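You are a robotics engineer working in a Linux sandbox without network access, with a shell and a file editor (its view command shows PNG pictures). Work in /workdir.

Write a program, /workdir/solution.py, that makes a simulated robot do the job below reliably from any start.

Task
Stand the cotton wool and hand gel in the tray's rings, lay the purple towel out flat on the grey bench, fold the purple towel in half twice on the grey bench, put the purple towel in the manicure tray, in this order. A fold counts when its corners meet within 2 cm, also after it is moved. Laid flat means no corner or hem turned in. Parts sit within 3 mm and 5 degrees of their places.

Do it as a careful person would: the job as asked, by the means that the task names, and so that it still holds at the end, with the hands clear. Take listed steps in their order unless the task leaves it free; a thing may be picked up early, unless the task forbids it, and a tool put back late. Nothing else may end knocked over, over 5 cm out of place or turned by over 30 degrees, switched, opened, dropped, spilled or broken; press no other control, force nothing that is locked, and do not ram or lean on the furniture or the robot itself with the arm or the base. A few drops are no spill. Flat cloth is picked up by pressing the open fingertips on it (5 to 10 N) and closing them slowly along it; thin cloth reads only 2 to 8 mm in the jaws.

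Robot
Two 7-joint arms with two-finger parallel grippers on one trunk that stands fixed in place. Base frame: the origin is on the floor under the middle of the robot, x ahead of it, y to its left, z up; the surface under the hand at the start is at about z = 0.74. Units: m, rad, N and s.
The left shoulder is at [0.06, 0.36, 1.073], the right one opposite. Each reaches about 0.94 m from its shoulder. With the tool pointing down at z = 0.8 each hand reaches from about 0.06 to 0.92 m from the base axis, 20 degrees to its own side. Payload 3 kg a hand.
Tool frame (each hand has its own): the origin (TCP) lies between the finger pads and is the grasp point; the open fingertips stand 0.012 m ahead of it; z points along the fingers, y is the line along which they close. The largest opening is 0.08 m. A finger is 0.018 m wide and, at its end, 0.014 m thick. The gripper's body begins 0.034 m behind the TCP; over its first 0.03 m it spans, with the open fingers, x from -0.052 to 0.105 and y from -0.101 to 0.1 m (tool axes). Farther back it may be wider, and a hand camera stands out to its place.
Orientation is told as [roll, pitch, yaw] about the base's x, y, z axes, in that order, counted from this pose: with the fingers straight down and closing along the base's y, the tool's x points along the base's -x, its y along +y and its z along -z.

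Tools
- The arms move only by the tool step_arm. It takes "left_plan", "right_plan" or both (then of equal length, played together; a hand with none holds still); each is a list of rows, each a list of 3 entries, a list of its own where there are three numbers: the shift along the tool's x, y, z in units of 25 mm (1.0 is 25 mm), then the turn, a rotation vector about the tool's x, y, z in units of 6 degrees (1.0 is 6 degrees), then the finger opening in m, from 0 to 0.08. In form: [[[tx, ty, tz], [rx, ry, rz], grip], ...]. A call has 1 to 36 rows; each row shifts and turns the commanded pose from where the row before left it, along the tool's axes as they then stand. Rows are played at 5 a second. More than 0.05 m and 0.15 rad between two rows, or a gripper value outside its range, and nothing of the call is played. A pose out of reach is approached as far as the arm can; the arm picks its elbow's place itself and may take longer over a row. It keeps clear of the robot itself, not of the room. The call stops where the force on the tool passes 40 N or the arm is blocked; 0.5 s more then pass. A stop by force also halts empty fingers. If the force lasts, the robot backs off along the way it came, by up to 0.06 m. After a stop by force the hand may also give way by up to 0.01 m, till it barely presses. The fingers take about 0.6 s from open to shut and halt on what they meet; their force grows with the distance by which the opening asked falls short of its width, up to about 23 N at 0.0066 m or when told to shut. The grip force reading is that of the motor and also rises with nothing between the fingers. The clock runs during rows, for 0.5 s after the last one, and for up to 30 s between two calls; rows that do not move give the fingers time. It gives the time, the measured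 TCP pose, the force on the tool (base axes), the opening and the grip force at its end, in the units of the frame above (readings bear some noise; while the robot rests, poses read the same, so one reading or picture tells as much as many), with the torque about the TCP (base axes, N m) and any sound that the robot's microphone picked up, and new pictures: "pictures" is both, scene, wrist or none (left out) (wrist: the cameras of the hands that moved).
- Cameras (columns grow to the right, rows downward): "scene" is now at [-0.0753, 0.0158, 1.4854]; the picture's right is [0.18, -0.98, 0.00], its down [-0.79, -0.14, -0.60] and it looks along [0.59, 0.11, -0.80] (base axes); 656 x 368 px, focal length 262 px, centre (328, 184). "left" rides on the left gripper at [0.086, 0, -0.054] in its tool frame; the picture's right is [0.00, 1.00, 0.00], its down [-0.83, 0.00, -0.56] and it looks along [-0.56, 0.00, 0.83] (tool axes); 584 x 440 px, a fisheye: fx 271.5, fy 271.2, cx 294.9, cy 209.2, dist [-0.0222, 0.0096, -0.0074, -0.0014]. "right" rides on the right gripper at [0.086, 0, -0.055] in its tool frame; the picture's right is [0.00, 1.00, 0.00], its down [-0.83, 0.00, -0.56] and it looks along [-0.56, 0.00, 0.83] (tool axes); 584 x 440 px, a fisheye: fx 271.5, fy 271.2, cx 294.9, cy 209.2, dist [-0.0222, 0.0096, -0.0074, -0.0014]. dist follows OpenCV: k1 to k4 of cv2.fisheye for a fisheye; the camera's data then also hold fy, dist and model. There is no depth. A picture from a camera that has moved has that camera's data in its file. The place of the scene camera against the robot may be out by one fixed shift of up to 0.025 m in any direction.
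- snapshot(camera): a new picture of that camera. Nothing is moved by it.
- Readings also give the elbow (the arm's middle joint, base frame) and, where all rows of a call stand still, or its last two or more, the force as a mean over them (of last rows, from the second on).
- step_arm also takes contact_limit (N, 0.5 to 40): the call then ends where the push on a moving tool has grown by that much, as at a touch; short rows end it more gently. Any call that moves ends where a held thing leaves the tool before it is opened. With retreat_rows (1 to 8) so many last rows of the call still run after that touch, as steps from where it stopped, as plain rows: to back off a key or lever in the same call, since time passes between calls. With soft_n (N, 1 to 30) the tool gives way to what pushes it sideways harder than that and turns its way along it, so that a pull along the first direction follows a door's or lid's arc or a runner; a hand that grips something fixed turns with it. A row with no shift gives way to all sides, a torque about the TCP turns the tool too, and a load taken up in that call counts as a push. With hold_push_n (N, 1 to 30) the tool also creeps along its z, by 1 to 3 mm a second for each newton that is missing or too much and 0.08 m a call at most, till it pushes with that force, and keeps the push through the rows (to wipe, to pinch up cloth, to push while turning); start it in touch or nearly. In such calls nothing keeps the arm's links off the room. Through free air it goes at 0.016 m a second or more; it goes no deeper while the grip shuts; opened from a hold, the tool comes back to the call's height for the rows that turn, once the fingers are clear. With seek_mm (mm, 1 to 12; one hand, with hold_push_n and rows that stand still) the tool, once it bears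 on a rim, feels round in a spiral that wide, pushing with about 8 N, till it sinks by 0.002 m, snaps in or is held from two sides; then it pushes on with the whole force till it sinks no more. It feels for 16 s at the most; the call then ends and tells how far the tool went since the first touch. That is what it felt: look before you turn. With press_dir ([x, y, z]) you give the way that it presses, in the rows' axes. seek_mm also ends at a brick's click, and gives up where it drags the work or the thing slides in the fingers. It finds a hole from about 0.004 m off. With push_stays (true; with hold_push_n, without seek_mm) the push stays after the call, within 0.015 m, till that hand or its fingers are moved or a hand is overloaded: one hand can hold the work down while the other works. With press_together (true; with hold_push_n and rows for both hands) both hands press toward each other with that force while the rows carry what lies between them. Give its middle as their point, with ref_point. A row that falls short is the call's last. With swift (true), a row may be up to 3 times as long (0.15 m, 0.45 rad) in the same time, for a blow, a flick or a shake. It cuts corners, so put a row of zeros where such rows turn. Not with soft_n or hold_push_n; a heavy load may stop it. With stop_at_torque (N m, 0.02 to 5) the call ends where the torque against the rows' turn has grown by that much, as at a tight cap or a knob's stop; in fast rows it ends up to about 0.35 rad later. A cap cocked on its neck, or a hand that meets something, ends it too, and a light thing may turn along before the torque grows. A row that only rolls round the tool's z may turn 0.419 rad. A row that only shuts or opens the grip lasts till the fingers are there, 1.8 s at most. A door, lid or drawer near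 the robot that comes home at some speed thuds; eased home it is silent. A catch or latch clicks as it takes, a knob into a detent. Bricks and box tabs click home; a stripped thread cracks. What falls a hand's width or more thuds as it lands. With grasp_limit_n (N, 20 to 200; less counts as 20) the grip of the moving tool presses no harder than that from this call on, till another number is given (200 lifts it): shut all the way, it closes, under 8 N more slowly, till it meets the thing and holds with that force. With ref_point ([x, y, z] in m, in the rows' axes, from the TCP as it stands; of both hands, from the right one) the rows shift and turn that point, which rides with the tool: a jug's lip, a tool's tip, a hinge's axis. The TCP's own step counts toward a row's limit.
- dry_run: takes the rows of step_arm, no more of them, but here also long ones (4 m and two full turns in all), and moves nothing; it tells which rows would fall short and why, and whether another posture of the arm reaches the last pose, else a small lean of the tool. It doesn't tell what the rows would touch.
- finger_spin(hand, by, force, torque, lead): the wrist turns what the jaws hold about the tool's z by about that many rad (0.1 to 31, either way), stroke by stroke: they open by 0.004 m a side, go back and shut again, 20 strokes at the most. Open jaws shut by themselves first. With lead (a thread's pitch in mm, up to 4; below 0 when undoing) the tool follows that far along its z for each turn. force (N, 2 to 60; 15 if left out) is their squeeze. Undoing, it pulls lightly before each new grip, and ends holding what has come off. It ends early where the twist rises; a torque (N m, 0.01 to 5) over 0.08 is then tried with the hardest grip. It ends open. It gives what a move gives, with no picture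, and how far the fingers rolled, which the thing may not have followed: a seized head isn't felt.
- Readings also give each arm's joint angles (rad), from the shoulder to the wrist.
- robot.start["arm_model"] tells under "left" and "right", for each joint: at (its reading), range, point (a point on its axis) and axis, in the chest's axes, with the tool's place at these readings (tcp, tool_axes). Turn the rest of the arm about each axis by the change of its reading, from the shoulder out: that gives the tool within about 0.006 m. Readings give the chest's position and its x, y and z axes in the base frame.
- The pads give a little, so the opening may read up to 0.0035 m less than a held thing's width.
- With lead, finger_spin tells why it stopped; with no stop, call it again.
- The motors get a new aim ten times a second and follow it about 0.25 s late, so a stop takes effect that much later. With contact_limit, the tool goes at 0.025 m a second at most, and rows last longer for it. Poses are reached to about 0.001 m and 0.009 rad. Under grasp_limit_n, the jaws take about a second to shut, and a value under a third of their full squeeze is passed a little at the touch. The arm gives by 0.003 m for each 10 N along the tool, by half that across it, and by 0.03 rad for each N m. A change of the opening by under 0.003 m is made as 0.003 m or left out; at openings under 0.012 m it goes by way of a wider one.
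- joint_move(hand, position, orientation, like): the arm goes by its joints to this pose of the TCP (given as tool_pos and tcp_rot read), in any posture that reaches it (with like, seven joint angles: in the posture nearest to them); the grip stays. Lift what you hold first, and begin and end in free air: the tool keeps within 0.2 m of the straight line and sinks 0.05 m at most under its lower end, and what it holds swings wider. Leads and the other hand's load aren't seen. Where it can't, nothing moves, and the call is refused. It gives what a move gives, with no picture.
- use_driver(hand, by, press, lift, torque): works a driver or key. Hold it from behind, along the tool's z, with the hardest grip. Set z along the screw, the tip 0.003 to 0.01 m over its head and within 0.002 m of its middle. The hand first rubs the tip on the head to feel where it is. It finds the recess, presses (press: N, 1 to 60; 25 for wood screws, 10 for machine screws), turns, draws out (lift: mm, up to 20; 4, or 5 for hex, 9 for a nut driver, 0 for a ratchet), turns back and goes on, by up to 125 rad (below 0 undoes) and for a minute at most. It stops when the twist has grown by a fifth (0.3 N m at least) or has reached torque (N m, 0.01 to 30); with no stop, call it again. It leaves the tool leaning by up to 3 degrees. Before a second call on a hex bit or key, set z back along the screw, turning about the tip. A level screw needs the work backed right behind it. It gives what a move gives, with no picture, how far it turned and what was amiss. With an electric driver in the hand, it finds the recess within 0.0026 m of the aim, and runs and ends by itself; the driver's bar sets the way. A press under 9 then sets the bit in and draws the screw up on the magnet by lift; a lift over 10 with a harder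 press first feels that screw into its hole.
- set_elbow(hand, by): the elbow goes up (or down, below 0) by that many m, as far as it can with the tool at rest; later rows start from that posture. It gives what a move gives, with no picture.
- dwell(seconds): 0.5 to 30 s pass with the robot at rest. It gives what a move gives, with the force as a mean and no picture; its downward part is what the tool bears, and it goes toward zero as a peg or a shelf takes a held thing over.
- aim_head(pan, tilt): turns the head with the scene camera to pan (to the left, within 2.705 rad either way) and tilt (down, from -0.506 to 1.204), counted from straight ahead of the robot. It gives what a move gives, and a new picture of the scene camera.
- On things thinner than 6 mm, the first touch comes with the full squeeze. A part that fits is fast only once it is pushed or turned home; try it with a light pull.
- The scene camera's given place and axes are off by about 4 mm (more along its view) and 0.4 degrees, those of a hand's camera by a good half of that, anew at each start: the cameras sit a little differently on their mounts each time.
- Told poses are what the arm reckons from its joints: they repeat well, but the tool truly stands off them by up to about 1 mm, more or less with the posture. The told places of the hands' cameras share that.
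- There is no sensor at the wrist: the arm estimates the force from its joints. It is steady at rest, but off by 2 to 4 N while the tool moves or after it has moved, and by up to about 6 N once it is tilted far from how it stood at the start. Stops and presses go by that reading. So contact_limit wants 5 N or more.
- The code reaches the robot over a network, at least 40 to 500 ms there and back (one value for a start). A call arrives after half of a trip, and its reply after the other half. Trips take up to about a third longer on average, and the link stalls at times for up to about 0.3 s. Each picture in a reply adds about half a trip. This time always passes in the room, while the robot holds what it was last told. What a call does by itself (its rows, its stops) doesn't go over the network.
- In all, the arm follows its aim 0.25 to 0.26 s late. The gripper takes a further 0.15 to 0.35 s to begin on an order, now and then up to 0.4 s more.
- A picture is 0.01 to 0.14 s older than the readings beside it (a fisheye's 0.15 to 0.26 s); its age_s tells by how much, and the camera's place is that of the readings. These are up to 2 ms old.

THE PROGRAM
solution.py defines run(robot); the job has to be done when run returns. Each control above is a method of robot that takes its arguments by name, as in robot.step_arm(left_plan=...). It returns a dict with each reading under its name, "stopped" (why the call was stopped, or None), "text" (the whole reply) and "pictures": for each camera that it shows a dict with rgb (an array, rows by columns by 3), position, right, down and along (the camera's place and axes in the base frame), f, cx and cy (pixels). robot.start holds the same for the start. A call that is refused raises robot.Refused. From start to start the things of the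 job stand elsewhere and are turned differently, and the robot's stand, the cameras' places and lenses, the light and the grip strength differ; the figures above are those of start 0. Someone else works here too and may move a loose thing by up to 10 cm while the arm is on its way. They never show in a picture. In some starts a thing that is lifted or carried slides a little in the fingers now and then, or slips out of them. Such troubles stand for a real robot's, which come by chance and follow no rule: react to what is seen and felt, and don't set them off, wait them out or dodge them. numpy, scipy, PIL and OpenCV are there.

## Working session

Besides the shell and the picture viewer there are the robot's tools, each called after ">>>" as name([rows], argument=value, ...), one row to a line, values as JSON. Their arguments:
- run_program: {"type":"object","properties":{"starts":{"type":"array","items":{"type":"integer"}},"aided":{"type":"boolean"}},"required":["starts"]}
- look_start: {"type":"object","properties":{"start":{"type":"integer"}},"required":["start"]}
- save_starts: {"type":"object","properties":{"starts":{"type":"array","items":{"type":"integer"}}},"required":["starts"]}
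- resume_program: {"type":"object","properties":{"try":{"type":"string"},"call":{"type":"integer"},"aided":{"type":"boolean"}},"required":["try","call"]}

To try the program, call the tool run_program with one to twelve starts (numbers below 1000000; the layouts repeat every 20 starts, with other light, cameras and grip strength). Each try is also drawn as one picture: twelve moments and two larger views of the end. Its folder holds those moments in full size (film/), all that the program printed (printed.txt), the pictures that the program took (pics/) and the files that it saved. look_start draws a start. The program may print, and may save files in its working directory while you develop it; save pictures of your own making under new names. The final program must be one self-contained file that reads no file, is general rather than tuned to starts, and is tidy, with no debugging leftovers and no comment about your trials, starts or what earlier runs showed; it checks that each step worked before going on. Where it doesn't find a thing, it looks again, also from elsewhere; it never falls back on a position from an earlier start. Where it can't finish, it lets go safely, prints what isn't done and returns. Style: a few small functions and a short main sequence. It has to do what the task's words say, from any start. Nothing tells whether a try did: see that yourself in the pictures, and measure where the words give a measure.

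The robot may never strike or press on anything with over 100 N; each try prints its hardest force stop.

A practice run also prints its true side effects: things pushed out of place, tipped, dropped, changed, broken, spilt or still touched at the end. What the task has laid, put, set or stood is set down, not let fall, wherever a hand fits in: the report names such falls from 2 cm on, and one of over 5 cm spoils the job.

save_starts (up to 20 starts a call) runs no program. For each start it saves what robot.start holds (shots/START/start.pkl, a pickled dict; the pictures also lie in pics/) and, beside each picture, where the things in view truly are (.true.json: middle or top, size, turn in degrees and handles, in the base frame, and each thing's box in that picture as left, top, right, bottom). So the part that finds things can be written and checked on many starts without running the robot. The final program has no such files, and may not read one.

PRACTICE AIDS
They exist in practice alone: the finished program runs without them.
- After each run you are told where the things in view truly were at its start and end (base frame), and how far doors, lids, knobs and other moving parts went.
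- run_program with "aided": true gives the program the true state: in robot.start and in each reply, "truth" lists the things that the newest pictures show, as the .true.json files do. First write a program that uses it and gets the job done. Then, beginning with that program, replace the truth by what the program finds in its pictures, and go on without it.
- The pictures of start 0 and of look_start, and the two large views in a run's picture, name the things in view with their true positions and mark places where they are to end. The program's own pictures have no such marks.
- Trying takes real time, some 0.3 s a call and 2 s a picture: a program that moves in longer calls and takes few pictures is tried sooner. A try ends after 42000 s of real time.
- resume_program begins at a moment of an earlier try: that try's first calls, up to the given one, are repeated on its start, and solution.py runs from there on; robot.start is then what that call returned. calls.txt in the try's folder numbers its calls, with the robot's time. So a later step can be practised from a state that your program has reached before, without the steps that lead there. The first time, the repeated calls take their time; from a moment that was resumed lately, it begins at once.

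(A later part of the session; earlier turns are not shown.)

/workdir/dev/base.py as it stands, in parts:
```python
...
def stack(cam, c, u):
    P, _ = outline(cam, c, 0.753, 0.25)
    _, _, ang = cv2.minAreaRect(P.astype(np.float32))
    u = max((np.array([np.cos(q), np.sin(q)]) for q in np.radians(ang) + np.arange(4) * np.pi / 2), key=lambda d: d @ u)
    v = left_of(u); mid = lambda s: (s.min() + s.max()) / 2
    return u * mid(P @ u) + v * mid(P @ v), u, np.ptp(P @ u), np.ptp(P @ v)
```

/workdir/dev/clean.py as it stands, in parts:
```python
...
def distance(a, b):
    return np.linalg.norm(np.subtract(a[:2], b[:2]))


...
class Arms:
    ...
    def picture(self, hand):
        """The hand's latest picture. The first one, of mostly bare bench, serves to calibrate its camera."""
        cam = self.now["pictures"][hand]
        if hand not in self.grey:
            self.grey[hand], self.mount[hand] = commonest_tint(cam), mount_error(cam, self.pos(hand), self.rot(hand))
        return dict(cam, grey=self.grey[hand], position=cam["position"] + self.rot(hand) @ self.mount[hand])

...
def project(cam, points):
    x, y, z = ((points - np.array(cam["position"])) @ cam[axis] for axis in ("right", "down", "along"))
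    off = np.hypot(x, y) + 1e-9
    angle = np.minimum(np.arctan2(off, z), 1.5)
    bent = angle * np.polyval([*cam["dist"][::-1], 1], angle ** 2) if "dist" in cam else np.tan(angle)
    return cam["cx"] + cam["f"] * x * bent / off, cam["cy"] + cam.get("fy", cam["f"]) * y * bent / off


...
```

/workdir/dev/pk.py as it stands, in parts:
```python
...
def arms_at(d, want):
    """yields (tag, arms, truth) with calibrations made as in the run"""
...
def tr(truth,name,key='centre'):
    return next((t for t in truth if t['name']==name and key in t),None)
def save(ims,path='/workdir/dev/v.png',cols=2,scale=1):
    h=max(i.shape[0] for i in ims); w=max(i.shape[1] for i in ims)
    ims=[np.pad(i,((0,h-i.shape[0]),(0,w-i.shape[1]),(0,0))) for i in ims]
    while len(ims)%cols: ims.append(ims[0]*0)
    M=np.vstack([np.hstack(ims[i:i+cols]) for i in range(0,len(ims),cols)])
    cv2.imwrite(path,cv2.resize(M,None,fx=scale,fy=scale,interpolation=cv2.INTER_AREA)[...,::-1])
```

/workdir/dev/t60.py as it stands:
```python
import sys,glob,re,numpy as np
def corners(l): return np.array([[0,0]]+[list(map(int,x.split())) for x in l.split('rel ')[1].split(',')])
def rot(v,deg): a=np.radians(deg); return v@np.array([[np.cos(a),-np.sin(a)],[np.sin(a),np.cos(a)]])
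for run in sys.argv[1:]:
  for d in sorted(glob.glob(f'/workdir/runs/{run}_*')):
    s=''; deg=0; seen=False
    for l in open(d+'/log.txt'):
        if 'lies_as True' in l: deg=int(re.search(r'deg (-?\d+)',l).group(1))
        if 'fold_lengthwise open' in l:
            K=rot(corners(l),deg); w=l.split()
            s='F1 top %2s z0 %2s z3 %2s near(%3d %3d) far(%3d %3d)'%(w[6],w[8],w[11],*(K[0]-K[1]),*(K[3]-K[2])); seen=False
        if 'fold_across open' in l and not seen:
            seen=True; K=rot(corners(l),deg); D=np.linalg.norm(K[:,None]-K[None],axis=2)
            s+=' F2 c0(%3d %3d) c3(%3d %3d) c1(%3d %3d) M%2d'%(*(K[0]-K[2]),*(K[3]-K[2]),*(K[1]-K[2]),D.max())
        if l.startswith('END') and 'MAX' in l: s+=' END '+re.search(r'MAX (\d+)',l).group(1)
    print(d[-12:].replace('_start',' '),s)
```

>>> run_program(starts=[351,352,353,354,355,356,357,358,359,360,361,362], aided=true)

```text
start 351: the program ran to its end; ended at 196 s after 76 calls; force stops 0; side effects: none; picture: runs/041_start351/film.png
truly, at the start (base frame, m): manicure tray middle [0.438, 0.243, 0.75], turned -88.0 degrees; cotton wool jar middle [0.527, 0.471, 0.774], turned -106.0 degrees; hand gel bottle middle [0.409, 0.493, 0.784], turned -85.0 degrees; purple towel middle [0.459, -0.07, 0.764], its own corners [[0.51, -0.03, 0.743], [0.436, 0.026, 0.743], [0.338, -0.01, 0.744], [0.409, -0.241, 0.754]], 32% lying open; grey bench top [0.647, -0.31, 0.74], turned 90.0 degrees; manicure tray top [0.439, 0.2, 0.744], turned 92.0 degrees; black powder jar middle [0.546, -0.39, 0.761], turned -90.0 degrees; yellow powder jar middle [0.611, -0.39, 0.761], turned -90.0 degrees; green lacquer bottle middle [0.676, -0.39, 0.774], turned -90.0 degrees
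truly, at the end (base frame, m): manicure tray middle [0.438, 0.243, 0.75], turned -88.0 degrees; cotton wool jar middle [0.495, 0.345, 0.778], turned -106.0 degrees; hand gel bottle middle [0.374, 0.341, 0.788], turned -84.0 degrees; purple towel middle [0.438, 0.197, 0.756], its own corners [[0.548, 0.259, 0.76], [0.534, 0.262, 0.766], [0.541, 0.264, 0.747], [0.545, 0.262, 0.755]], 26% lying open; grey bench top [0.647, -0.31, 0.74], turned 90.0 degrees; manicure tray top [0.439, 0.2, 0.744], turned 92.0 degrees; purple powder jar middle [0.546, -0.455, 0.761], turned -90.0 degrees; black powder jar middle [0.546, -0.39, 0.761], turned -90.0 degrees; beige powder jar middle [0.611, -0.455, 0.761], turned -90.0 degrees; stepped side middle [0.639, -0.519, 0.801], turned -90.0 degrees; yellow powder jar middle [0.611, -0.39, 0.761], turned -90.0 degrees; stepped side middle [0.639, -0.571, 0.801], turned -90.0 degrees; slotted block middle [0.639, -0.545, 0.748], turned -90.0 degrees; orange lacquer bottle middle [0.676, -0.455, 0.774], turned -90.0 degrees; silver glitter pot middle [0.551, -0.665, 0.753], turned -90.0 degrees; green lacquer bottle middle [0.676, -0.39, 0.774], turned -90.0 degrees

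start 352: the program ran to its end; ended at 192 s after 75 calls; force stops 0; side effects: none; picture: runs/041_start352/film.png
truly, at the start (base frame, m): manicure tray middle [0.466, 0.263, 0.75], turned -83.0 degrees; cotton wool jar middle [0.49, 0.48, 0.774], turned -67.0 degrees; hand gel bottle middle [0.403, 0.467, 0.784], turned -74.0 degrees; purple towel middle [0.503, -0.045, 0.762], its own corners [[0.567, -0.014, 0.743], [0.517, 0.06, 0.743], [0.391, 0.034, 0.75], [0.421, -0.201, 0.753]], 31% lying open; grey bench top [0.647, -0.31, 0.74], turned 90.0 degrees; manicure tray top [0.471, 0.22, 0.744], turned 97.0 degrees; green lacquer bottle middle [0.676, -0.39, 0.774], turned -90.0 degrees; yellow powder jar middle [0.611, -0.39, 0.761], turned -90.0 degrees; red lacquer bottle middle [0.741, -0.39, 0.774], turned -90.0 degrees; black powder jar middle [0.546, -0.39, 0.761], turned -90.0 degrees; orange lacquer bottle middle [0.676, -0.455, 0.774], turned -90.0 degrees; beige powder jar middle [0.611, -0.455, 0.761], turned -90.0 degrees; blue lacquer bottle middle [0.741, -0.455, 0.774], turned -90.0 degrees; purple powder jar middle [0.546, -0.455, 0.761], turned -90.0 degrees; stepped side middle [0.639, -0.519, 0.801], turned -90.0 degrees
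truly, at the end (base frame, m): manicure tray middle [0.467, 0.263, 0.75], turned -83.0 degrees; cotton wool jar middle [0.514, 0.371, 0.778], turned -67.0 degrees; hand gel bottle middle [0.395, 0.356, 0.788], turned -68.0 degrees; purple towel middle [0.468, 0.221, 0.756], its own corners [[0.568, 0.296, 0.759], [0.553, 0.302, 0.765], [0.561, 0.298, 0.747], [0.563, 0.298, 0.754]], 27% lying open; grey bench top [0.647, -0.31, 0.74], turned 90.0 degrees; manicure tray top [0.472, 0.22, 0.744], turned 97.0 degrees; purple powder jar middle [0.546, -0.455, 0.761], turned -90.0 degrees; black powder jar middle [0.546, -0.39, 0.761], turned -90.0 degrees; beige powder jar middle [0.611, -0.455, 0.761], turned -90.0 degrees; stepped side middle [0.639, -0.519, 0.801], turned -90.0 degrees; yellow powder jar middle [0.611, -0.39, 0.761], turned -90.0 degrees; stepped side middle [0.639, -0.571, 0.801], turned -90.0 degrees; slotted block middle [0.639, -0.545, 0.748], turned -90.0 degrees; orange lacquer bottle middle [0.676, -0.455, 0.774], turned -90.0 degrees; silver glitter pot middle [0.551, -0.665, 0.753], turned -90.0 degrees; green lacquer bottle middle [0.676, -0.39, 0.774], turned -90.0 degrees

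start 353: the program ran to its end; ended at 226 s after 87 calls; force stops 0; side effects: none; picture: runs/041_start353/film.png
truly, at the start (base frame, m): manicure tray middle [0.433, 0.148, 0.75], turned -92.0 degrees; cotton wool jar middle [0.544, 0.399, 0.774], turned -103.0 degrees; hand gel bottle middle [0.41, 0.385, 0.784], turned -84.0 degrees; purple towel middle [0.547, -0.261, 0.76], its own corners [[0.598, -0.215, 0.743], [0.527, -0.156, 0.743], [0.436, -0.192, 0.76], [0.517, -0.443, 0.753]], 33% lying open; grey bench top [0.647, -0.41, 0.74], turned 90.0 degrees; manicure tray top [0.432, 0.104, 0.744], turned 88.0 degrees; black powder jar middle [0.546, -0.49, 0.761], turned -90.0 degrees; yellow powder jar middle [0.611, -0.49, 0.761], turned -90.0 degrees; green lacquer bottle middle [0.676, -0.49, 0.774], turned -90.0 degrees; red lacquer bottle middle [0.741, -0.49, 0.774], turned -90.0 degrees; purple powder jar middle [0.546, -0.555, 0.761], turned -90.0 degrees; beige powder jar middle [0.611, -0.555, 0.761], turned -90.0 degrees; orange lacquer bottle middle [0.676, -0.555, 0.774], turned -90.0 degrees; blue lacquer bottle middle [0.741, -0.555, 0.774], turned -90.0 degrees; stepped side middle [0.639, -0.619, 0.801], turned -90.0 degrees
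truly, at the end (base frame, m): manicure tray middle [0.433, 0.148, 0.75], turned -92.0 degrees; cotton wool jar middle [0.495, 0.246, 0.778], turned -99.0 degrees; hand gel bottle middle [0.376, 0.25, 0.788], turned -83.0 degrees; purple towel middle [0.434, 0.101, 0.756], its own corners [[0.548, 0.154, 0.76], [0.535, 0.153, 0.765], [0.547, 0.152, 0.747], [0.548, 0.147, 0.754]], 26% lying open; grey bench top [0.647, -0.41, 0.74], turned 90.0 degrees; manicure tray top [0.432, 0.104, 0.744], turned 88.0 degrees; black powder jar middle [0.546, -0.49, 0.761], turned -90.0 degrees; purple powder jar middle [0.546, -0.555, 0.761], turned -90.0 degrees; yellow powder jar middle [0.611, -0.49, 0.761], turned -90.0 degrees; beige powder jar middle [0.611, -0.555, 0.761], turned -90.0 degrees; green lacquer bottle middle [0.676, -0.49, 0.774], turned -90.0 degrees; stepped side middle [0.639, -0.619, 0.801], turned -90.0 degrees; orange lacquer bottle middle [0.676, -0.555, 0.774], turned -90.0 degrees; stepped side middle [0.639, -0.671, 0.801], turned -90.0 degrees; slotted block middle [0.639, -0.645, 0.748], turned -90.0 degrees; red lacquer bottle middle [0.741, -0.49, 0.774], turned -90.0 degrees

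start 354: the program ran to its end; ended at 189 s after 76 calls; force stops 0; side effects: none; picture: runs/041_start354/film.png
truly, at the start (base frame, m): manicure tray middle [0.492, 0.364, 0.75], turned -87.0 degrees; cotton wool jar middle [0.521, 0.597, 0.774], turned -116.0 degrees; hand gel bottle middle [0.422, 0.596, 0.784], turned -74.0 degrees; purple towel middle [0.518, 0.023, 0.762], its own corners [[0.58, 0.05, 0.743], [0.525, 0.125, 0.743], [0.426, 0.116, 0.744], [0.433, -0.142, 0.753]], 35% lying open; grey bench top [0.647, -0.21, 0.74], turned 90.0 degrees; manicure tray top [0.494, 0.321, 0.744], turned 93.0 degrees; black powder jar middle [0.546, -0.29, 0.761], turned -90.0 degrees; yellow powder jar middle [0.611, -0.29, 0.761], turned -90.0 degrees; green lacquer bottle middle [0.676, -0.29, 0.774], turned -90.0 degrees
truly, at the end (base frame, m): manicure tray middle [0.492, 0.364, 0.75], turned -87.0 degrees; cotton wool jar middle [0.546, 0.468, 0.778], turned -116.0 degrees; hand gel bottle middle [0.427, 0.461, 0.788], turned -73.0 degrees; purple towel middle [0.497, 0.313, 0.757], its own corners [[0.606, 0.369, 0.761], [0.592, 0.381, 0.766], [0.606, 0.377, 0.747], [0.607, 0.368, 0.755]], 26% lying open; grey bench top [0.647, -0.21, 0.74], turned 90.0 degrees; manicure tray top [0.494, 0.321, 0.744], turned 93.0 degrees; silver glitter pot middle [0.551, -0.565, 0.753], turned -90.0 degrees; purple powder jar middle [0.546, -0.355, 0.761], turned -90.0 degrees; stepped side middle [0.639, -0.471, 0.801], turned -90.0 degrees; stepped side middle [0.639, -0.419, 0.801], turned -90.0 degrees; beige powder jar middle [0.611, -0.355, 0.761], turned -90.0 degrees; slotted block middle [0.639, -0.445, 0.748], turned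 -90.0 degrees; gold glitter pot middle [0.551, -0.635, 0.753], turned -90.0 degrees; black powder jar middle [0.546, -0.29, 0.761], turned -90.0 degrees; orange lacquer bottle middle [0.676, -0.355, 0.774], turned -90.0 degrees; yellow powder jar middle [0.611, -0.29, 0.761], turned -90.0 degrees

start 355: the program ran to its end; ended at 219 s after 85 calls; force stops 0; side effects: none; picture: runs/041_start355/film.png
truly, at the start (base frame, m): manicure tray middle [0.491, 0.269, 0.75], turned -88.0 degrees; cotton wool jar middle [0.501, 0.473, 0.774], turned -78.0 degrees; hand gel bottle middle [0.404, 0.49, 0.784], turned -73.0 degrees; purple towel middle [0.476, -0.181, 0.761], its own corners [[0.525, -0.136, 0.743], [0.457, -0.076, 0.743], [0.359, -0.113, 0.745], [0.446, -0.361, 0.753]], 34% lying open; grey bench top [0.647, -0.31, 0.74], turned 90.0 degrees; manicure tray top [0.492, 0.225, 0.744], turned 92.0 degrees; yellow powder jar middle [0.611, -0.39, 0.761], turned -90.0 degrees; green lacquer bottle middle [0.676, -0.39, 0.774], turned -90.0 degrees; black powder jar middle [0.546, -0.39, 0.761], turned -90.0 degrees; red lacquer bottle middle [0.741, -0.39, 0.774], turned -90.0 degrees; beige powder jar middle [0.611, -0.455, 0.761], turned -90.0 degrees; orange lacquer bottle middle [0.676, -0.455, 0.774], turned -90.0 degrees; purple powder jar middle [0.546, -0.455, 0.761], turned -90.0 degrees; blue lacquer bottle middle [0.741, -0.455, 0.774], turned -90.0 degrees; stepped side middle [0.639, -0.519, 0.801], turned -90.0 degrees; stepped side middle [0.639, -0.571, 0.801], turned -90.0 degrees
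truly, at the end (base frame, m): manicure tray middle [0.491, 0.269, 0.75], turned -88.0 degrees; cotton wool jar middle [0.547, 0.371, 0.778], turned -78.0 degrees; hand gel bottle middle [0.428, 0.367, 0.788], turned -72.0 degrees; purple towel middle [0.492, 0.227, 0.756], its own corners [[0.599, 0.287, 0.759], [0.582, 0.304, 0.765], [0.593, 0.297, 0.747], [0.592, 0.296, 0.762]], 26% lying open; grey bench top [0.647, -0.31, 0.74], turned 90.0 degrees; manicure tray top [0.492, 0.225, 0.744], turned 92.0 degrees; purple powder jar middle [0.546, -0.455, 0.761], turned -90.0 degrees; black powder jar middle [0.546, -0.39, 0.761], turned -90.0 degrees; beige powder jar middle [0.611, -0.455, 0.761], turned -90.0 degrees; stepped side middle [0.639, -0.519, 0.801], turned -90.0 degrees; yellow powder jar middle [0.611, -0.39, 0.761], turned -90.0 degrees; stepped side middle [0.639, -0.571, 0.801], turned -90.0 degrees; slotted block middle [0.639, -0.545, 0.748], turned -90.0 degrees; orange lacquer bottle middle [0.676, -0.455, 0.774], turned -90.0 degrees; silver glitter pot middle [0.551, -0.665, 0.753], turned -90.0 degrees; green lacquer bottle middle [0.676, -0.39, 0.774], turned -90.0 degrees

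start 356: the program ran to its end; ended at 198 s after 75 calls; force stops 0; side effects: none; picture: runs/041_start356/film.png
truly, at the start (base frame, m): manicure tray middle [0.485, 0.268, 0.75], turned -90.0 degrees; cotton wool jar middle [0.492, 0.481, 0.774], turned -97.0 degrees; hand gel bottle middle [0.402, 0.474, 0.784], turned -60.0 degrees; purple towel middle [0.519, -0.044, 0.761], its own corners [[0.586, -0.026, 0.743], [0.543, 0.051, 0.743], [0.462, 0.066, 0.744], [0.396, -0.163, 0.754]], 31% lying open; grey bench top [0.647, -0.31, 0.74], turned 90.0 degrees; manicure tray top [0.485, 0.224, 0.744], turned 90.0 degrees; black powder jar middle [0.546, -0.39, 0.761], turned -90.0 degrees; yellow powder jar middle [0.611, -0.39, 0.761], turned -90.0 degrees; green lacquer bottle middle [0.676, -0.39, 0.774], turned -90.0 degrees; red lacquer bottle middle [0.741, -0.39, 0.774], turned -90.0 degrees; purple powder jar middle [0.546, -0.455, 0.761], turned -90.0 degrees; beige powder jar middle [0.611, -0.455, 0.761], turned -90.0 degrees; orange lacquer bottle middle [0.676, -0.455, 0.774], turned -90.0 degrees
truly, at the end (base frame, m): manicure tray middle [0.485, 0.268, 0.75], turned -90.0 degrees; cotton wool jar middle [0.544, 0.367, 0.778], turned -96.0 degrees; hand gel bottle middle [0.424, 0.367, 0.788], turned -60.0 degrees; purple towel middle [0.482, 0.221, 0.756], its own corners [[0.596, 0.275, 0.76], [0.583, 0.28, 0.766], [0.591, 0.28, 0.747], [0.592, 0.279, 0.756]], 26% lying open; grey bench top [0.647, -0.31, 0.74], turned 90.0 degrees; manicure tray top [0.484, 0.224, 0.744], turned 90.0 degrees; purple powder jar middle [0.546, -0.455, 0.761], turned -90.0 degrees; black powder jar middle [0.546, -0.39,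 0.761], turned -90.0 degrees; beige powder jar middle [0.611, -0.455, 0.761], turned -90.0 degrees; stepped side middle [0.639, -0.519, 0.801], turned -90.0 degrees; yellow powder jar middle [0.611, -0.39, 0.761], turned -90.0 degrees; stepped side middle [0.639, -0.571, 0.801], turned -90.0 degrees; slotted block middle [0.639, -0.545, 0.748], turned -90.0 degrees; orange lacquer bottle middle [0.676, -0.455, 0.774], turned -90.0 degrees; silver glitter pot middle [0.551, -0.665, 0.753], turned -90.0 degrees; green lacquer bottle middle [0.676, -0.39, 0.774], turned -90.0 degrees

start 357: the program ran to its end; ended at 223 s after 89 calls; force stops 0; side effects: none; picture: runs/041_start357/film.png
truly, at the start (base frame, m): manicure tray middle [0.476, 0.2, 0.75], turned 90.0 degrees; cotton wool jar middle [0.506, 0.421, 0.774], turned -83.0 degrees; hand gel bottle middle [0.409, 0.426, 0.784], turned -74.0 degrees; purple towel middle [0.472, -0.139, 0.763], its own corners [[0.535, -0.122, 0.743], [0.491, -0.036, 0.743], [0.377, -0.043, 0.744], [0.372, -0.295, 0.753]], 34% lying open; grey bench top [0.647, -0.36, 0.74], turned 90.0 degrees; manicure tray top [0.477, 0.244, 0.744], turned -90.0 degrees; black powder jar middle [0.546, -0.44, 0.761], turned -90.0 degrees; yellow powder jar middle [0.611, -0.44, 0.761], turned -90.0 degrees; green lacquer bottle middle [0.676, -0.44, 0.774], turned -90.0 degrees; red lacquer bottle middle [0.741, -0.44, 0.774], turned -90.0 degrees
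truly, at the end (base frame, m): manicure tray middle [0.477, 0.2, 0.75], turned 90.0 degrees; cotton wool jar middle [0.416, 0.1, 0.778], turned -83.0 degrees; hand gel bottle middle [0.537, 0.101, 0.788], turned -74.0 degrees; purple towel middle [0.476, 0.242, 0.756], its own corners [[0.587, 0.301, 0.761], [0.573, 0.307, 0.766], [0.58, 0.304, 0.747], [0.584, 0.304, 0.755]], 26% lying open; grey bench top [0.647, -0.36, 0.74], turned 90.0 degrees; manicure tray top [0.477, 0.244, 0.744], turned -90.0 degrees; purple powder jar middle [0.546, -0.505, 0.761], turned -90.0 degrees; black powder jar middle [0.546, -0.44, 0.761], turned -90.0 degrees; beige powder jar middle [0.611, -0.505, 0.761], turned -90.0 degrees; yellow powder jar middle [0.611, -0.44, 0.761], turned -90.0 degrees; stepped side middle [0.639, -0.569, 0.801], turned -90.0 degrees; orange lacquer bottle middle [0.676, -0.505, 0.774], turned -90.0 degrees; green lacquer bottle middle [0.676, -0.44, 0.774], turned -90.0 degrees; stepped side middle [0.639, -0.621, 0.801], turned -90.0 degrees; slotted block middle [0.639, -0.595, 0.748], turned -90.0 degrees; silver glitter pot middle [0.551, -0.715, 0.753], turned -90.0 degrees

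start 358: the program ran to its end; ended at 201 s after 76 calls; force stops 0; side effects: none; picture: runs/041_start358/film.png
truly, at the start (base frame, m): manicure tray middle [0.509, 0.267, 0.75], turned -95.0 degrees; cotton wool jar middle [0.51, 0.498, 0.774], turned -68.0 degrees; hand gel bottle middle [0.417, 0.498, 0.784], turned -95.0 degrees; purple towel middle [0.515, -0.134, 0.761], its own corners [[0.563, -0.097, 0.743], [0.503, -0.029, 0.743], [0.405, -0.058, 0.745], [0.472, -0.313, 0.753]], 34% lying open; grey bench top [0.647, -0.31, 0.74], turned 90.0 degrees; manicure tray top [0.505, 0.224, 0.744], turned 85.0 degrees; yellow powder jar middle [0.611, -0.39, 0.761], turned -90.0 degrees; green lacquer bottle middle [0.676, -0.39, 0.774], turned -90.0 degrees; black powder jar middle [0.546, -0.39, 0.761], turned -90.0 degrees; red lacquer bottle middle [0.741, -0.39, 0.774], turned -90.0 degrees; beige powder jar middle [0.611, -0.455, 0.761], turned -90.0 degrees; orange lacquer bottle middle [0.676, -0.455, 0.774], turned -90.0 degrees; purple powder jar middle [0.546, -0.455, 0.761], turned -90.0 degrees; blue lacquer bottle middle [0.741, -0.455, 0.774], turned -90.0 degrees; stepped side middle [0.639, -0.519, 0.801], turned -90.0 degrees; stepped side middle [0.639, -0.571, 0.801], turned -90.0 degrees
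truly, at the end (base frame, m): manicure tray middle [0.509, 0.267, 0.75], turned -95.0 degrees; cotton wool jar middle [0.579, 0.362, 0.778], turned -69.0 degrees; hand gel bottle middle [0.459, 0.373, 0.788], turned -95.0 degrees; purple towel middle [0.503, 0.225, 0.756], its own corners [[0.617, 0.276, 0.76], [0.604, 0.283, 0.766], [0.612, 0.281, 0.747], [0.613, 0.281, 0.756]], 26% lying open; grey bench top [0.647, -0.31, 0.74], turned 90.0 degrees; manicure tray top [0.505, 0.224, 0.744], turned 85.0 degrees; purple powder jar middle [0.546, -0.455, 0.761], turned -90.0 degrees; black powder jar middle [0.546, -0.39, 0.761], turned -90.0 degrees; beige powder jar middle [0.611, -0.455, 0.761], turned -90.0 degrees; stepped side middle [0.639, -0.519, 0.801], turned -90.0 degrees; yellow powder jar middle [0.611, -0.39, 0.761], turned -90.0 degrees; stepped side middle [0.639, -0.571, 0.801], turned -90.0 degrees; slotted block middle [0.639, -0.545, 0.748], turned -90.0 degrees; orange lacquer bottle middle [0.676, -0.455, 0.774], turned -90.0 degrees; silver glitter pot middle [0.551, -0.665, 0.753], turned -90.0 degrees; green lacquer bottle middle [0.676, -0.39, 0.774], turned -90.0 degrees

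start 359: the program ran to its end; ended at 214 s after 84 calls; force stops 0; side effects: none; picture: runs/041_start359/film.png
truly, at the start (base frame, m): manicure tray middle [0.481, 0.247, 0.75], turned -81.0 degrees; cotton wool jar middle [0.516, 0.472, 0.774], turned -99.0 degrees; hand gel bottle middle [0.404, 0.451, 0.784], turned -84.0 degrees; purple towel middle [0.507, -0.15, 0.762], its own corners [[0.567, -0.121, 0.743], [0.514, -0.049, 0.743], [0.406, -0.062, 0.745], [0.429, -0.32, 0.752]], 35% lying open; grey bench top [0.647, -0.31, 0.74], turned 90.0 degrees; manicure tray top [0.487, 0.204, 0.744], turned 99.0 degrees; black powder jar middle [0.546, -0.39, 0.761], turned -90.0 degrees; yellow powder jar middle [0.611, -0.39, 0.761], turned -90.0 degrees; green lacquer bottle middle [0.676, -0.39, 0.774], turned -90.0 degrees; purple powder jar middle [0.546, -0.455, 0.761], turned -90.0 degrees; beige powder jar middle [0.611, -0.455, 0.761], turned -90.0 degrees; red lacquer bottle middle [0.741, -0.39, 0.774], turned -90.0 degrees; orange lacquer bottle middle [0.676, -0.455, 0.774], turned -90.0 degrees
truly, at the end (base frame, m): manicure tray middle [0.481, 0.247, 0.75], turned -81.0 degrees; cotton wool jar middle [0.525, 0.354, 0.778], turned -99.0 degrees; hand gel bottle middle [0.407, 0.337, 0.788], turned -77.0 degrees; purple towel middle [0.485, 0.203, 0.756], its own corners [[0.586, 0.278, 0.759], [0.572, 0.281, 0.765], [0.578, 0.279, 0.747], [0.582, 0.281, 0.754]], 26% lying open; grey bench top [0.647, -0.31, 0.74], turned 90.0 degrees; manicure tray top [0.487, 0.204, 0.744], turned 99.0 degrees; purple powder jar middle [0.546, -0.455, 0.761], turned -90.0 degrees; black powder jar middle [0.546, -0.39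, 0.761], turned -90.0 degrees; beige powder jar middle [0.611, -0.455, 0.761], turned -90.0 degrees; stepped side middle [0.639, -0.519, 0.801], turned -90.0 degrees; yellow powder jar middle [0.611, -0.39, 0.761], turned -90.0 degrees; stepped side middle [0.639, -0.571, 0.801], turned -90.0 degrees; slotted block middle [0.639, -0.545, 0.748], turned -90.0 degrees; orange lacquer bottle middle [0.676, -0.455, 0.774], turned -90.0 degrees; silver glitter pot middle [0.551, -0.665, 0.753], turned -90.0 degrees; green lacquer bottle middle [0.676, -0.39, 0.774], turned -90.0 degrees

start 360: the program ran to its end; ended at 212 s after 84 calls; force stops 0; side effects: none; picture: runs/041_start360/film.png
truly, at the start (base frame, m): manicure tray middle [0.489, 0.246, 0.75], turned -5.0 degrees; cotton wool jar middle [0.528, 0.495, 0.774], turned -118.0 degrees; hand gel bottle middle [0.429, 0.487, 0.784], turned -101.0 degrees; purple towel middle [0.497, -0.038, 0.761], its own corners [[0.565, -0.018, 0.743], [0.523, 0.059, 0.743], [0.428, 0.069, 0.744], [0.375, -0.159, 0.754]], 31% lying open; grey bench top [0.647, -0.31, 0.74], turned 90.0 degrees; manicure tray top [0.532, 0.242, 0.744], turned 175.0 degrees; black powder jar middle [0.546, -0.39, 0.761], turned -90.0 degrees; yellow powder jar middle [0.611, -0.39, 0.761], turned -90.0 degrees; green lacquer bottle middle [0.676, -0.39, 0.774], turned -90.0 degrees; purple powder jar middle [0.546, -0.455, 0.761], turned -90.0 degrees; beige powder jar middle [0.611, -0.455, 0.761], turned -90.0 degrees; red lacquer bottle middle [0.741, -0.39, 0.774], turned -90.0 degrees; orange lacquer bottle middle [0.676, -0.455, 0.774], turned -90.0 degrees; blue lacquer bottle middle [0.741, -0.455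, 0.774], turned -90.0 degrees; stepped side middle [0.639, -0.519, 0.801], turned -90.0 degrees
truly, at the end (base frame, m): manicure tray middle [0.488, 0.246, 0.75], turned -5.0 degrees; cotton wool jar middle [0.393, 0.314, 0.778], turned -118.0 degrees; hand gel bottle middle [0.384, 0.196, 0.788], turned -102.0 degrees; purple towel middle [0.53, 0.242, 0.755], its own corners [[0.578, 0.126, 0.759], [0.583, 0.139, 0.766], [0.586, 0.133, 0.747], [0.584, 0.13, 0.756]], 26% lying open; grey bench top [0.647, -0.31, 0.74], turned 90.0 degrees; manicure tray top [0.532, 0.242, 0.744], turned 175.0 degrees; purple powder jar middle [0.546, -0.455, 0.761], turned -90.0 degrees; black powder jar middle [0.546, -0.39, 0.761], turned -90.0 degrees; beige powder jar middle [0.611, -0.455, 0.761], turned -90.0 degrees; stepped side middle [0.639, -0.519, 0.801], turned -90.0 degrees; yellow powder jar middle [0.611, -0.39, 0.761], turned -90.0 degrees; stepped side middle [0.639, -0.571, 0.801], turned -90.0 degrees; slotted block middle [0.639, -0.545, 0.748], turned -90.0 degrees; orange lacquer bottle middle [0.676, -0.455, 0.774], turned -90.0 degrees; silver glitter pot middle [0.551, -0.665, 0.753], turned -90.0 degrees; green lacquer bottle middle [0.676, -0.39, 0.774], turned -90.0 degrees

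start 361: the program ran to its end; ended at 207 s after 78 calls; force stops 0; side effects: none; picture: runs/041_start361/film.png
truly, at the start (base frame, m): manicure tray middle [0.558, 0.272, 0.75], turned -90.0 degrees; cotton wool jar middle [0.533, 0.51, 0.774], turned -100.0 degrees; hand gel bottle middle [0.43, 0.478, 0.784], turned -105.0 degrees; purple towel middle [0.51, -0.133, 0.76], its own corners [[0.564, -0.098, 0.743], [0.498, -0.03, 0.743], [0.402, -0.053, 0.745], [0.455, -0.313, 0.753]], 35% lying open; grey bench top [0.647, -0.31, 0.74], turned 90.0 degrees; manicure tray top [0.559, 0.228, 0.744], turned 90.0 degrees; black powder jar middle [0.546, -0.39, 0.761], turned -90.0 degrees; yellow powder jar middle [0.611, -0.39, 0.761], turned -90.0 degrees; green lacquer bottle middle [0.676, -0.39, 0.774], turned -90.0 degrees; purple powder jar middle [0.546, -0.455, 0.761], turned -90.0 degrees; red lacquer bottle middle [0.741, -0.39, 0.774], turned -90.0 degrees; beige powder jar middle [0.611, -0.455, 0.761], turned -90.0 degrees; orange lacquer bottle middle [0.676, -0.455, 0.774], turned -90.0 degrees; stepped side middle [0.639, -0.519, 0.801], turned -90.0 degrees; blue lacquer bottle middle [0.741, -0.455, 0.774], turned -90.0 degrees; stepped side middle [0.639, -0.571, 0.801], turned -90.0 degrees
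truly, at the end (base frame, m): manicure tray middle [0.559, 0.272, 0.75], turned -90.0 degrees; cotton wool jar middle [0.618, 0.373, 0.778], turned -100.0 degrees; hand gel bottle middle [0.499, 0.372, 0.788], turned -106.0 degrees; purple towel middle [0.556, 0.228, 0.755], its own corners [[0.668, 0.285, 0.759], [0.655, 0.287, 0.766], [0.66, 0.287, 0.747], [0.664, 0.288, 0.754]], 26% lying open; grey bench top [0.647, -0.31, 0.74], turned 90.0 degrees; manicure tray top [0.559, 0.228, 0.744], turned 90.0 degrees; purple powder jar middle [0.546, -0.455, 0.761], turned -90.0 degrees; black powder jar middle [0.546, -0.39, 0.761], turned -90.0 degrees; beige powder jar middle [0.611, -0.455, 0.761], turned -90.0 degrees; stepped side middle [0.639, -0.519, 0.801], turned -90.0 degrees; yellow powder jar middle [0.611, -0.39, 0.761], turned -90.0 degrees; stepped side middle [0.639, -0.571, 0.801], turned -90.0 degrees; slotted block middle [0.639, -0.545, 0.748], turned -90.0 degrees; orange lacquer bottle middle [0.676, -0.455, 0.774], turned -90.0 degrees; silver glitter pot middle [0.551, -0.665, 0.753], turned -90.0 degrees; green lacquer bottle middle [0.676, -0.39, 0.774], turned -90.0 degrees

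start 362: the program ran to its end; ended at 225 s after 83 calls; force stops 0; side effects: none; picture: runs/041_start362/film.png
truly, at the start (base frame, m): manicure tray middle [0.559, 0.149, 0.75], turned -6.0 degrees; cotton wool jar middle [0.524, 0.377, 0.774], turned -89.0 degrees; hand gel bottle middle [0.403, 0.398, 0.784], turned -96.0 degrees; purple towel middle [0.475, -0.217, 0.762], its own corners [[0.537, -0.193, 0.743], [0.488, -0.112, 0.743], [0.378, -0.127, 0.752], [0.401, -0.388, 0.753]], 33% lying open; grey bench top [0.647, -0.41, 0.74], turned 90.0 degrees; manicure tray top [0.602, 0.144, 0.744], turned 174.0 degrees; black powder jar middle [0.546, -0.49, 0.761], turned -90.0 degrees; yellow powder jar middle [0.611, -0.49, 0.761], turned -90.0 degrees; green lacquer bottle middle [0.676, -0.49, 0.774], turned -90.0 degrees; red lacquer bottle middle [0.741, -0.49, 0.774], turned -90.0 degrees; purple powder jar middle [0.546, -0.555, 0.761], turned -90.0 degrees; beige powder jar middle [0.611, -0.555, 0.761], turned -90.0 degrees; orange lacquer bottle middle [0.676, -0.555, 0.774], turned -90.0 degrees
truly, at the end (base frame, m): manicure tray middle [0.559, 0.149, 0.75], turned -6.0 degrees; cotton wool jar middle [0.465, 0.22, 0.778], turned -90.0 degrees; hand gel bottle middle [0.453, 0.102, 0.788], turned -96.0 degrees; purple towel middle [0.601, 0.145, 0.755], its own corners [[0.651, 0.029, 0.759], [0.656, 0.043, 0.766], [0.656, 0.037, 0.747], [0.657, 0.034, 0.759]], 26% lying open; grey bench top [0.647, -0.41, 0.74], turned 90.0 degrees; manicure tray top [0.602, 0.145, 0.744], turned 174.0 degrees; black powder jar middle [0.546, -0.49, 0.761], turned -90.0 degrees; purple powder jar middle [0.546, -0.555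, 0.761], turned -90.0 degrees; yellow powder jar middle [0.611, -0.49, 0.761], turned -90.0 degrees; beige powder jar middle [0.611, -0.555, 0.761], turned -90.0 degrees; green lacquer bottle middle [0.676, -0.49, 0.774], turned -90.0 degrees; stepped side middle [0.639, -0.619, 0.801], turned -90.0 degrees; orange lacquer bottle middle [0.676, -0.555, 0.774], turned -90.0 degrees; stepped side middle [0.639, -0.671, 0.801], turned -90.0 degrees; slotted block middle [0.639, -0.645, 0.748], turned -90.0 degrees; red lacquer bottle middle [0.741, -0.49, 0.774], turned -90.0 degrees
```

```bash
cd /workdir; python3 dev/t60.py 041; grep -h -E "SETBACK|STOP|REACH|Traceback" runs/041_*/log.txt | cut -c1-150; cat runs/041_*/printed.txt | head
```

```text
041 351 F1 top 26 z0 17 z3 21 near( 12   6) far(  7  -8) F2 c0( 11  -6) c3(  7  -3) c1( -1  -5) M13 END 14
041 352 F1 top 22 z0  9 z3 22 near(  8   1) far(  3  -7) F2 c0( 11  -1) c3(  4  -1) c1( -2   2) M15 END 16
041 353 F1 top 25 z0 11 z3 22 near( 11   7) far(  9 -11) F2 c0( 11   1) c3(  9  -5) c1(  0  -1) M11 END 14
041 354 F1 top 21 z0 13 z3 20 near( 13  -5) far(  8 -13) F2 c0(  6  -9) c3(  7  -9) c1( -2  -1) M13 END 19
041 355 F1 top 25 z0 20 z3 22 near( 16  -9) far(  0  -4) F2 c0(  5  -7) c3(  0   0) c1( -9   5) M19 END 24
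041 356 F1 top 25 z0 13 z3 21 near( 11   6) far(  6  -7) F2 c0( 11  -6) c3(  5  -2) c1( -3  -6) M15 END 13
041 357 F1 top 24 z0 12 z3 22 near( 10   2) far(  5  -5) F2 c0( 10   0) c3(  7   0) c1( -3   1) M15 END 15
041 358 F1 top 23 z0 10 z3 21 near( 11   3) far(  4  -5) F2 c0( 10  -6) c3(  3  -1) c1( -4   0) M15 END 14
041 359 F1 top 26 z0 13 z3 21 near( 11   6) far(  7  -3) F2 c0( 11  -1) c3(  7   2) c1( -3  -1) M14 END 14
041 360 F1 top 26 z0 13 z3 22 near(  9   4) far(  4  -6) F2 c0(  9  -3) c3(  4  -1) c1( -6  -3) M16 END 13
041 361 F1 top 25 z0 13 z3 20 near( 10  11) far(  6  -1) F2 c0( 11  -1) c3(  6   2) c1( -3  -3) M14 END 13
041 362 F1 top 26 z0 10 z3 21 near(  8   5) far(  6  -1) F2 c0( 10  -2) c3(  7   2) c1( -3   0) M15 END 14
  STOP 27 seat the force on the tool changed by as much as was asked
  STOP 11 seat the force on the tool changed by as much as was asked
  STOP 25 seat the force on the tool changed by as much as was asked
  STOP 26 seat it sank and bears again, or is held from two sides
  8 carry SETBACK the cotton wool slipped
  STOP 9 let_go the force on the tool changed by as much as was asked
  STOP 27 seat the force on the tool changed by as much as was asked
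  STOP 77 pinch the held thing left the tool
  STOP 26 seat the force on the tool changed by as much as was asked
  21 carry SETBACK the hand gel slipped
  STOP 22 let_go the force on the tool changed by as much as was asked
  STOP 35 seat the force on the tool changed by as much as was asked
  STOP 14 seat the force on the tool changed by as much as was asked
  STOP 34 seat the force on the tool changed by as much as was asked
  STOP 13 seat the force on the tool changed by as much as was asked
  STOP 70 pinch the held thing left the tool
  STOP 13 seat the force on the tool changed by as much as was asked
```

```bash
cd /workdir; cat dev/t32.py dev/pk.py
```

```text
# top views of the towel at each look, with true corners
exec(open('/workdir/dev/pk.py').read())
import sys
ims=[]
for a in sys.argv[1:]:
  d,ks=a.split(':'); S=[]
  for tag,A,T in arms_at(d,lambda t:t.split()[1]=='look_at_towel'):
    t=tr(T,'purple towel'); c=np.array(t['centre']); h=min(A.now['pictures'],key=lambda h:distance(A.now['pictures'][h]['position'],c))
    S.append((tag,A.picture(h),t))
  for k in map(int,ks.split(',')):
    tag,cam,t=S[k]; c=np.array(t['centre']); K=np.array(t['own_corners'])
    g=np.stack(np.mgrid[0.17:-0.17:-0.001,-0.25:0.25:0.001],-1)[...,::-1]+c[:2]
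    u,v=np.float32(project(cam,np.insert(g,2,0.746,-1))); im=cv2.remap(cam['rgb'],u,v,cv2.INTER_CUBIC)
    m=np.median(im[150:190,200:300,2]); im=np.uint8(np.clip((im*(150/m)-40)*1.5,0,255))
    for i,p in enumerate(K): cv2.circle(im,(int((p[0]-c[0]+.25)*1000),int((c[1]+.17-p[1])*1000)),2,[(255,0,0),(0,255,0),(255,255,0),(0,255,255)][i],-1)
    cv2.putText(im,d[-3:]+' '+tag.split()[0],(2,14),0,.5,(255,0,0)); ims.append(im)
save(ims,cols=3,scale=1)
# helper: load the stream of shots of a run
import pickle, numpy as np, cv2
exec(open('/workdir/dev/clean.py').read())
def shots(d):
    f=open(f'/workdir/runs/{d}/shots.pk','rb')
    while True:
        try: yield pickle.load(f)
        except EOFError: return
class R0: pass
def arms_at(d, want):
    """yields (tag, arms, truth) with calibrations made as in the run"""
    r=R0(); r.start={}; A=Arms(r)
    for tag,pics,truth,rd in shots(d):
        A.now=dict(rd,pictures=pics)
        fn=tag.split()[1]
        if 'left' in pics and 'left' not in A.grey: A.picture('left')
        if fn=='free_lane' and 'right' not in A.grey: A.picture('right')
        if want(tag): yield tag,A,truth
def tr(truth,name,key='centre'):
    return next((t for t in truth if t['name']==name and key in t),None)
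def save(ims,path='/workdir/dev/v.png',cols=2,scale=1):
    h=max(i.shape[0] for i in ims); w=max(i.shape[1] for i in ims)
    ims=[np.pad(i,((0,h-i.shape[0]),(0,w-i.shape[1]),(0,0))) for i in ims]
    while len(ims)%cols: ims.append(ims[0]*0)
    M=np.vstack([np.hstack(ims[i:i+cols]) for i in range(0,len(ims),cols)])
    cv2.imwrite(path,cv2.resize(M,None,fx=scale,fy=scale,interpolation=cv2.INTER_AREA)[...,::-1])
```

```bash
cd /workdir; cat > dev/t61.py <<'E'
# top views of the strip after fold 1 (last look with two layers)
exec(open('/workdir/dev/pk.py').read())
import sys,glob,os
def strips(d):
  for tag,A,T in arms_at(d,lambda t:t.split()[1]=='look_at_towel'):
    t=tr(T,'purple towel')
    if not t: continue
    K=np.array(t['own_corners']); D=np.linalg.norm(K[:,None,:2]-K[None,:,:2],axis=2)
    if D.max()>.4 and np.sort(D[0])[1]<.06 and np.sort(D[2])[1]<.06:
      c=np.array(t['centre']); h=min(A.now['pictures'],key=lambda h:distance(A.now['pictures'][h]['position'],c))
      yield tag,A.picture(h),t
if __name__=='__main__':
 ims=[]
 for d in sys.argv[1:]:
  d=d.replace(':','_start')
  for tag,cam,t in list(strips(d))[:1]:
    c=np.array(t['centre']); K=np.array(t['own_corners'])
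    g=np.stack(np.mgrid[0.11:-0.11:-0.001,-0.25:0.25:0.001],-1)[...,::-1]+c[:2]
    u,v=np.float32(project(cam,np.insert(g,2,0.747,-1))); im=cv2.remap(cam['rgb'],u,v,cv2.INTER_CUBIC)
    m=np.median(im[90:130,200:300,2]); im=np.uint8(np.clip((im*(150/m)-40)*1.5,0,255))
    for i,p in enumerate(K): cv2.circle(im,(int((p[0]-c[0]+.25)*1000),int((c[1]+.11-p[1])*1000)),2,[(255,0,0),(0,255,0),(255,255,0),(0,255,255)][i],-1)
    cv2.putText(im,d[-3:]+' '+tag.split()[0],(2,14),0,.5,(255,0,0)); ims.append(im)
 save(ims,cols=3,scale=1)
E
python3 dev/t61.py 041:354 041:355 039:332 029:226 029:239 030:247 031:258 031:260 038:329 041:352 041:358 041:351 041:353 041:360 041:361
```

```text
(no output)
```

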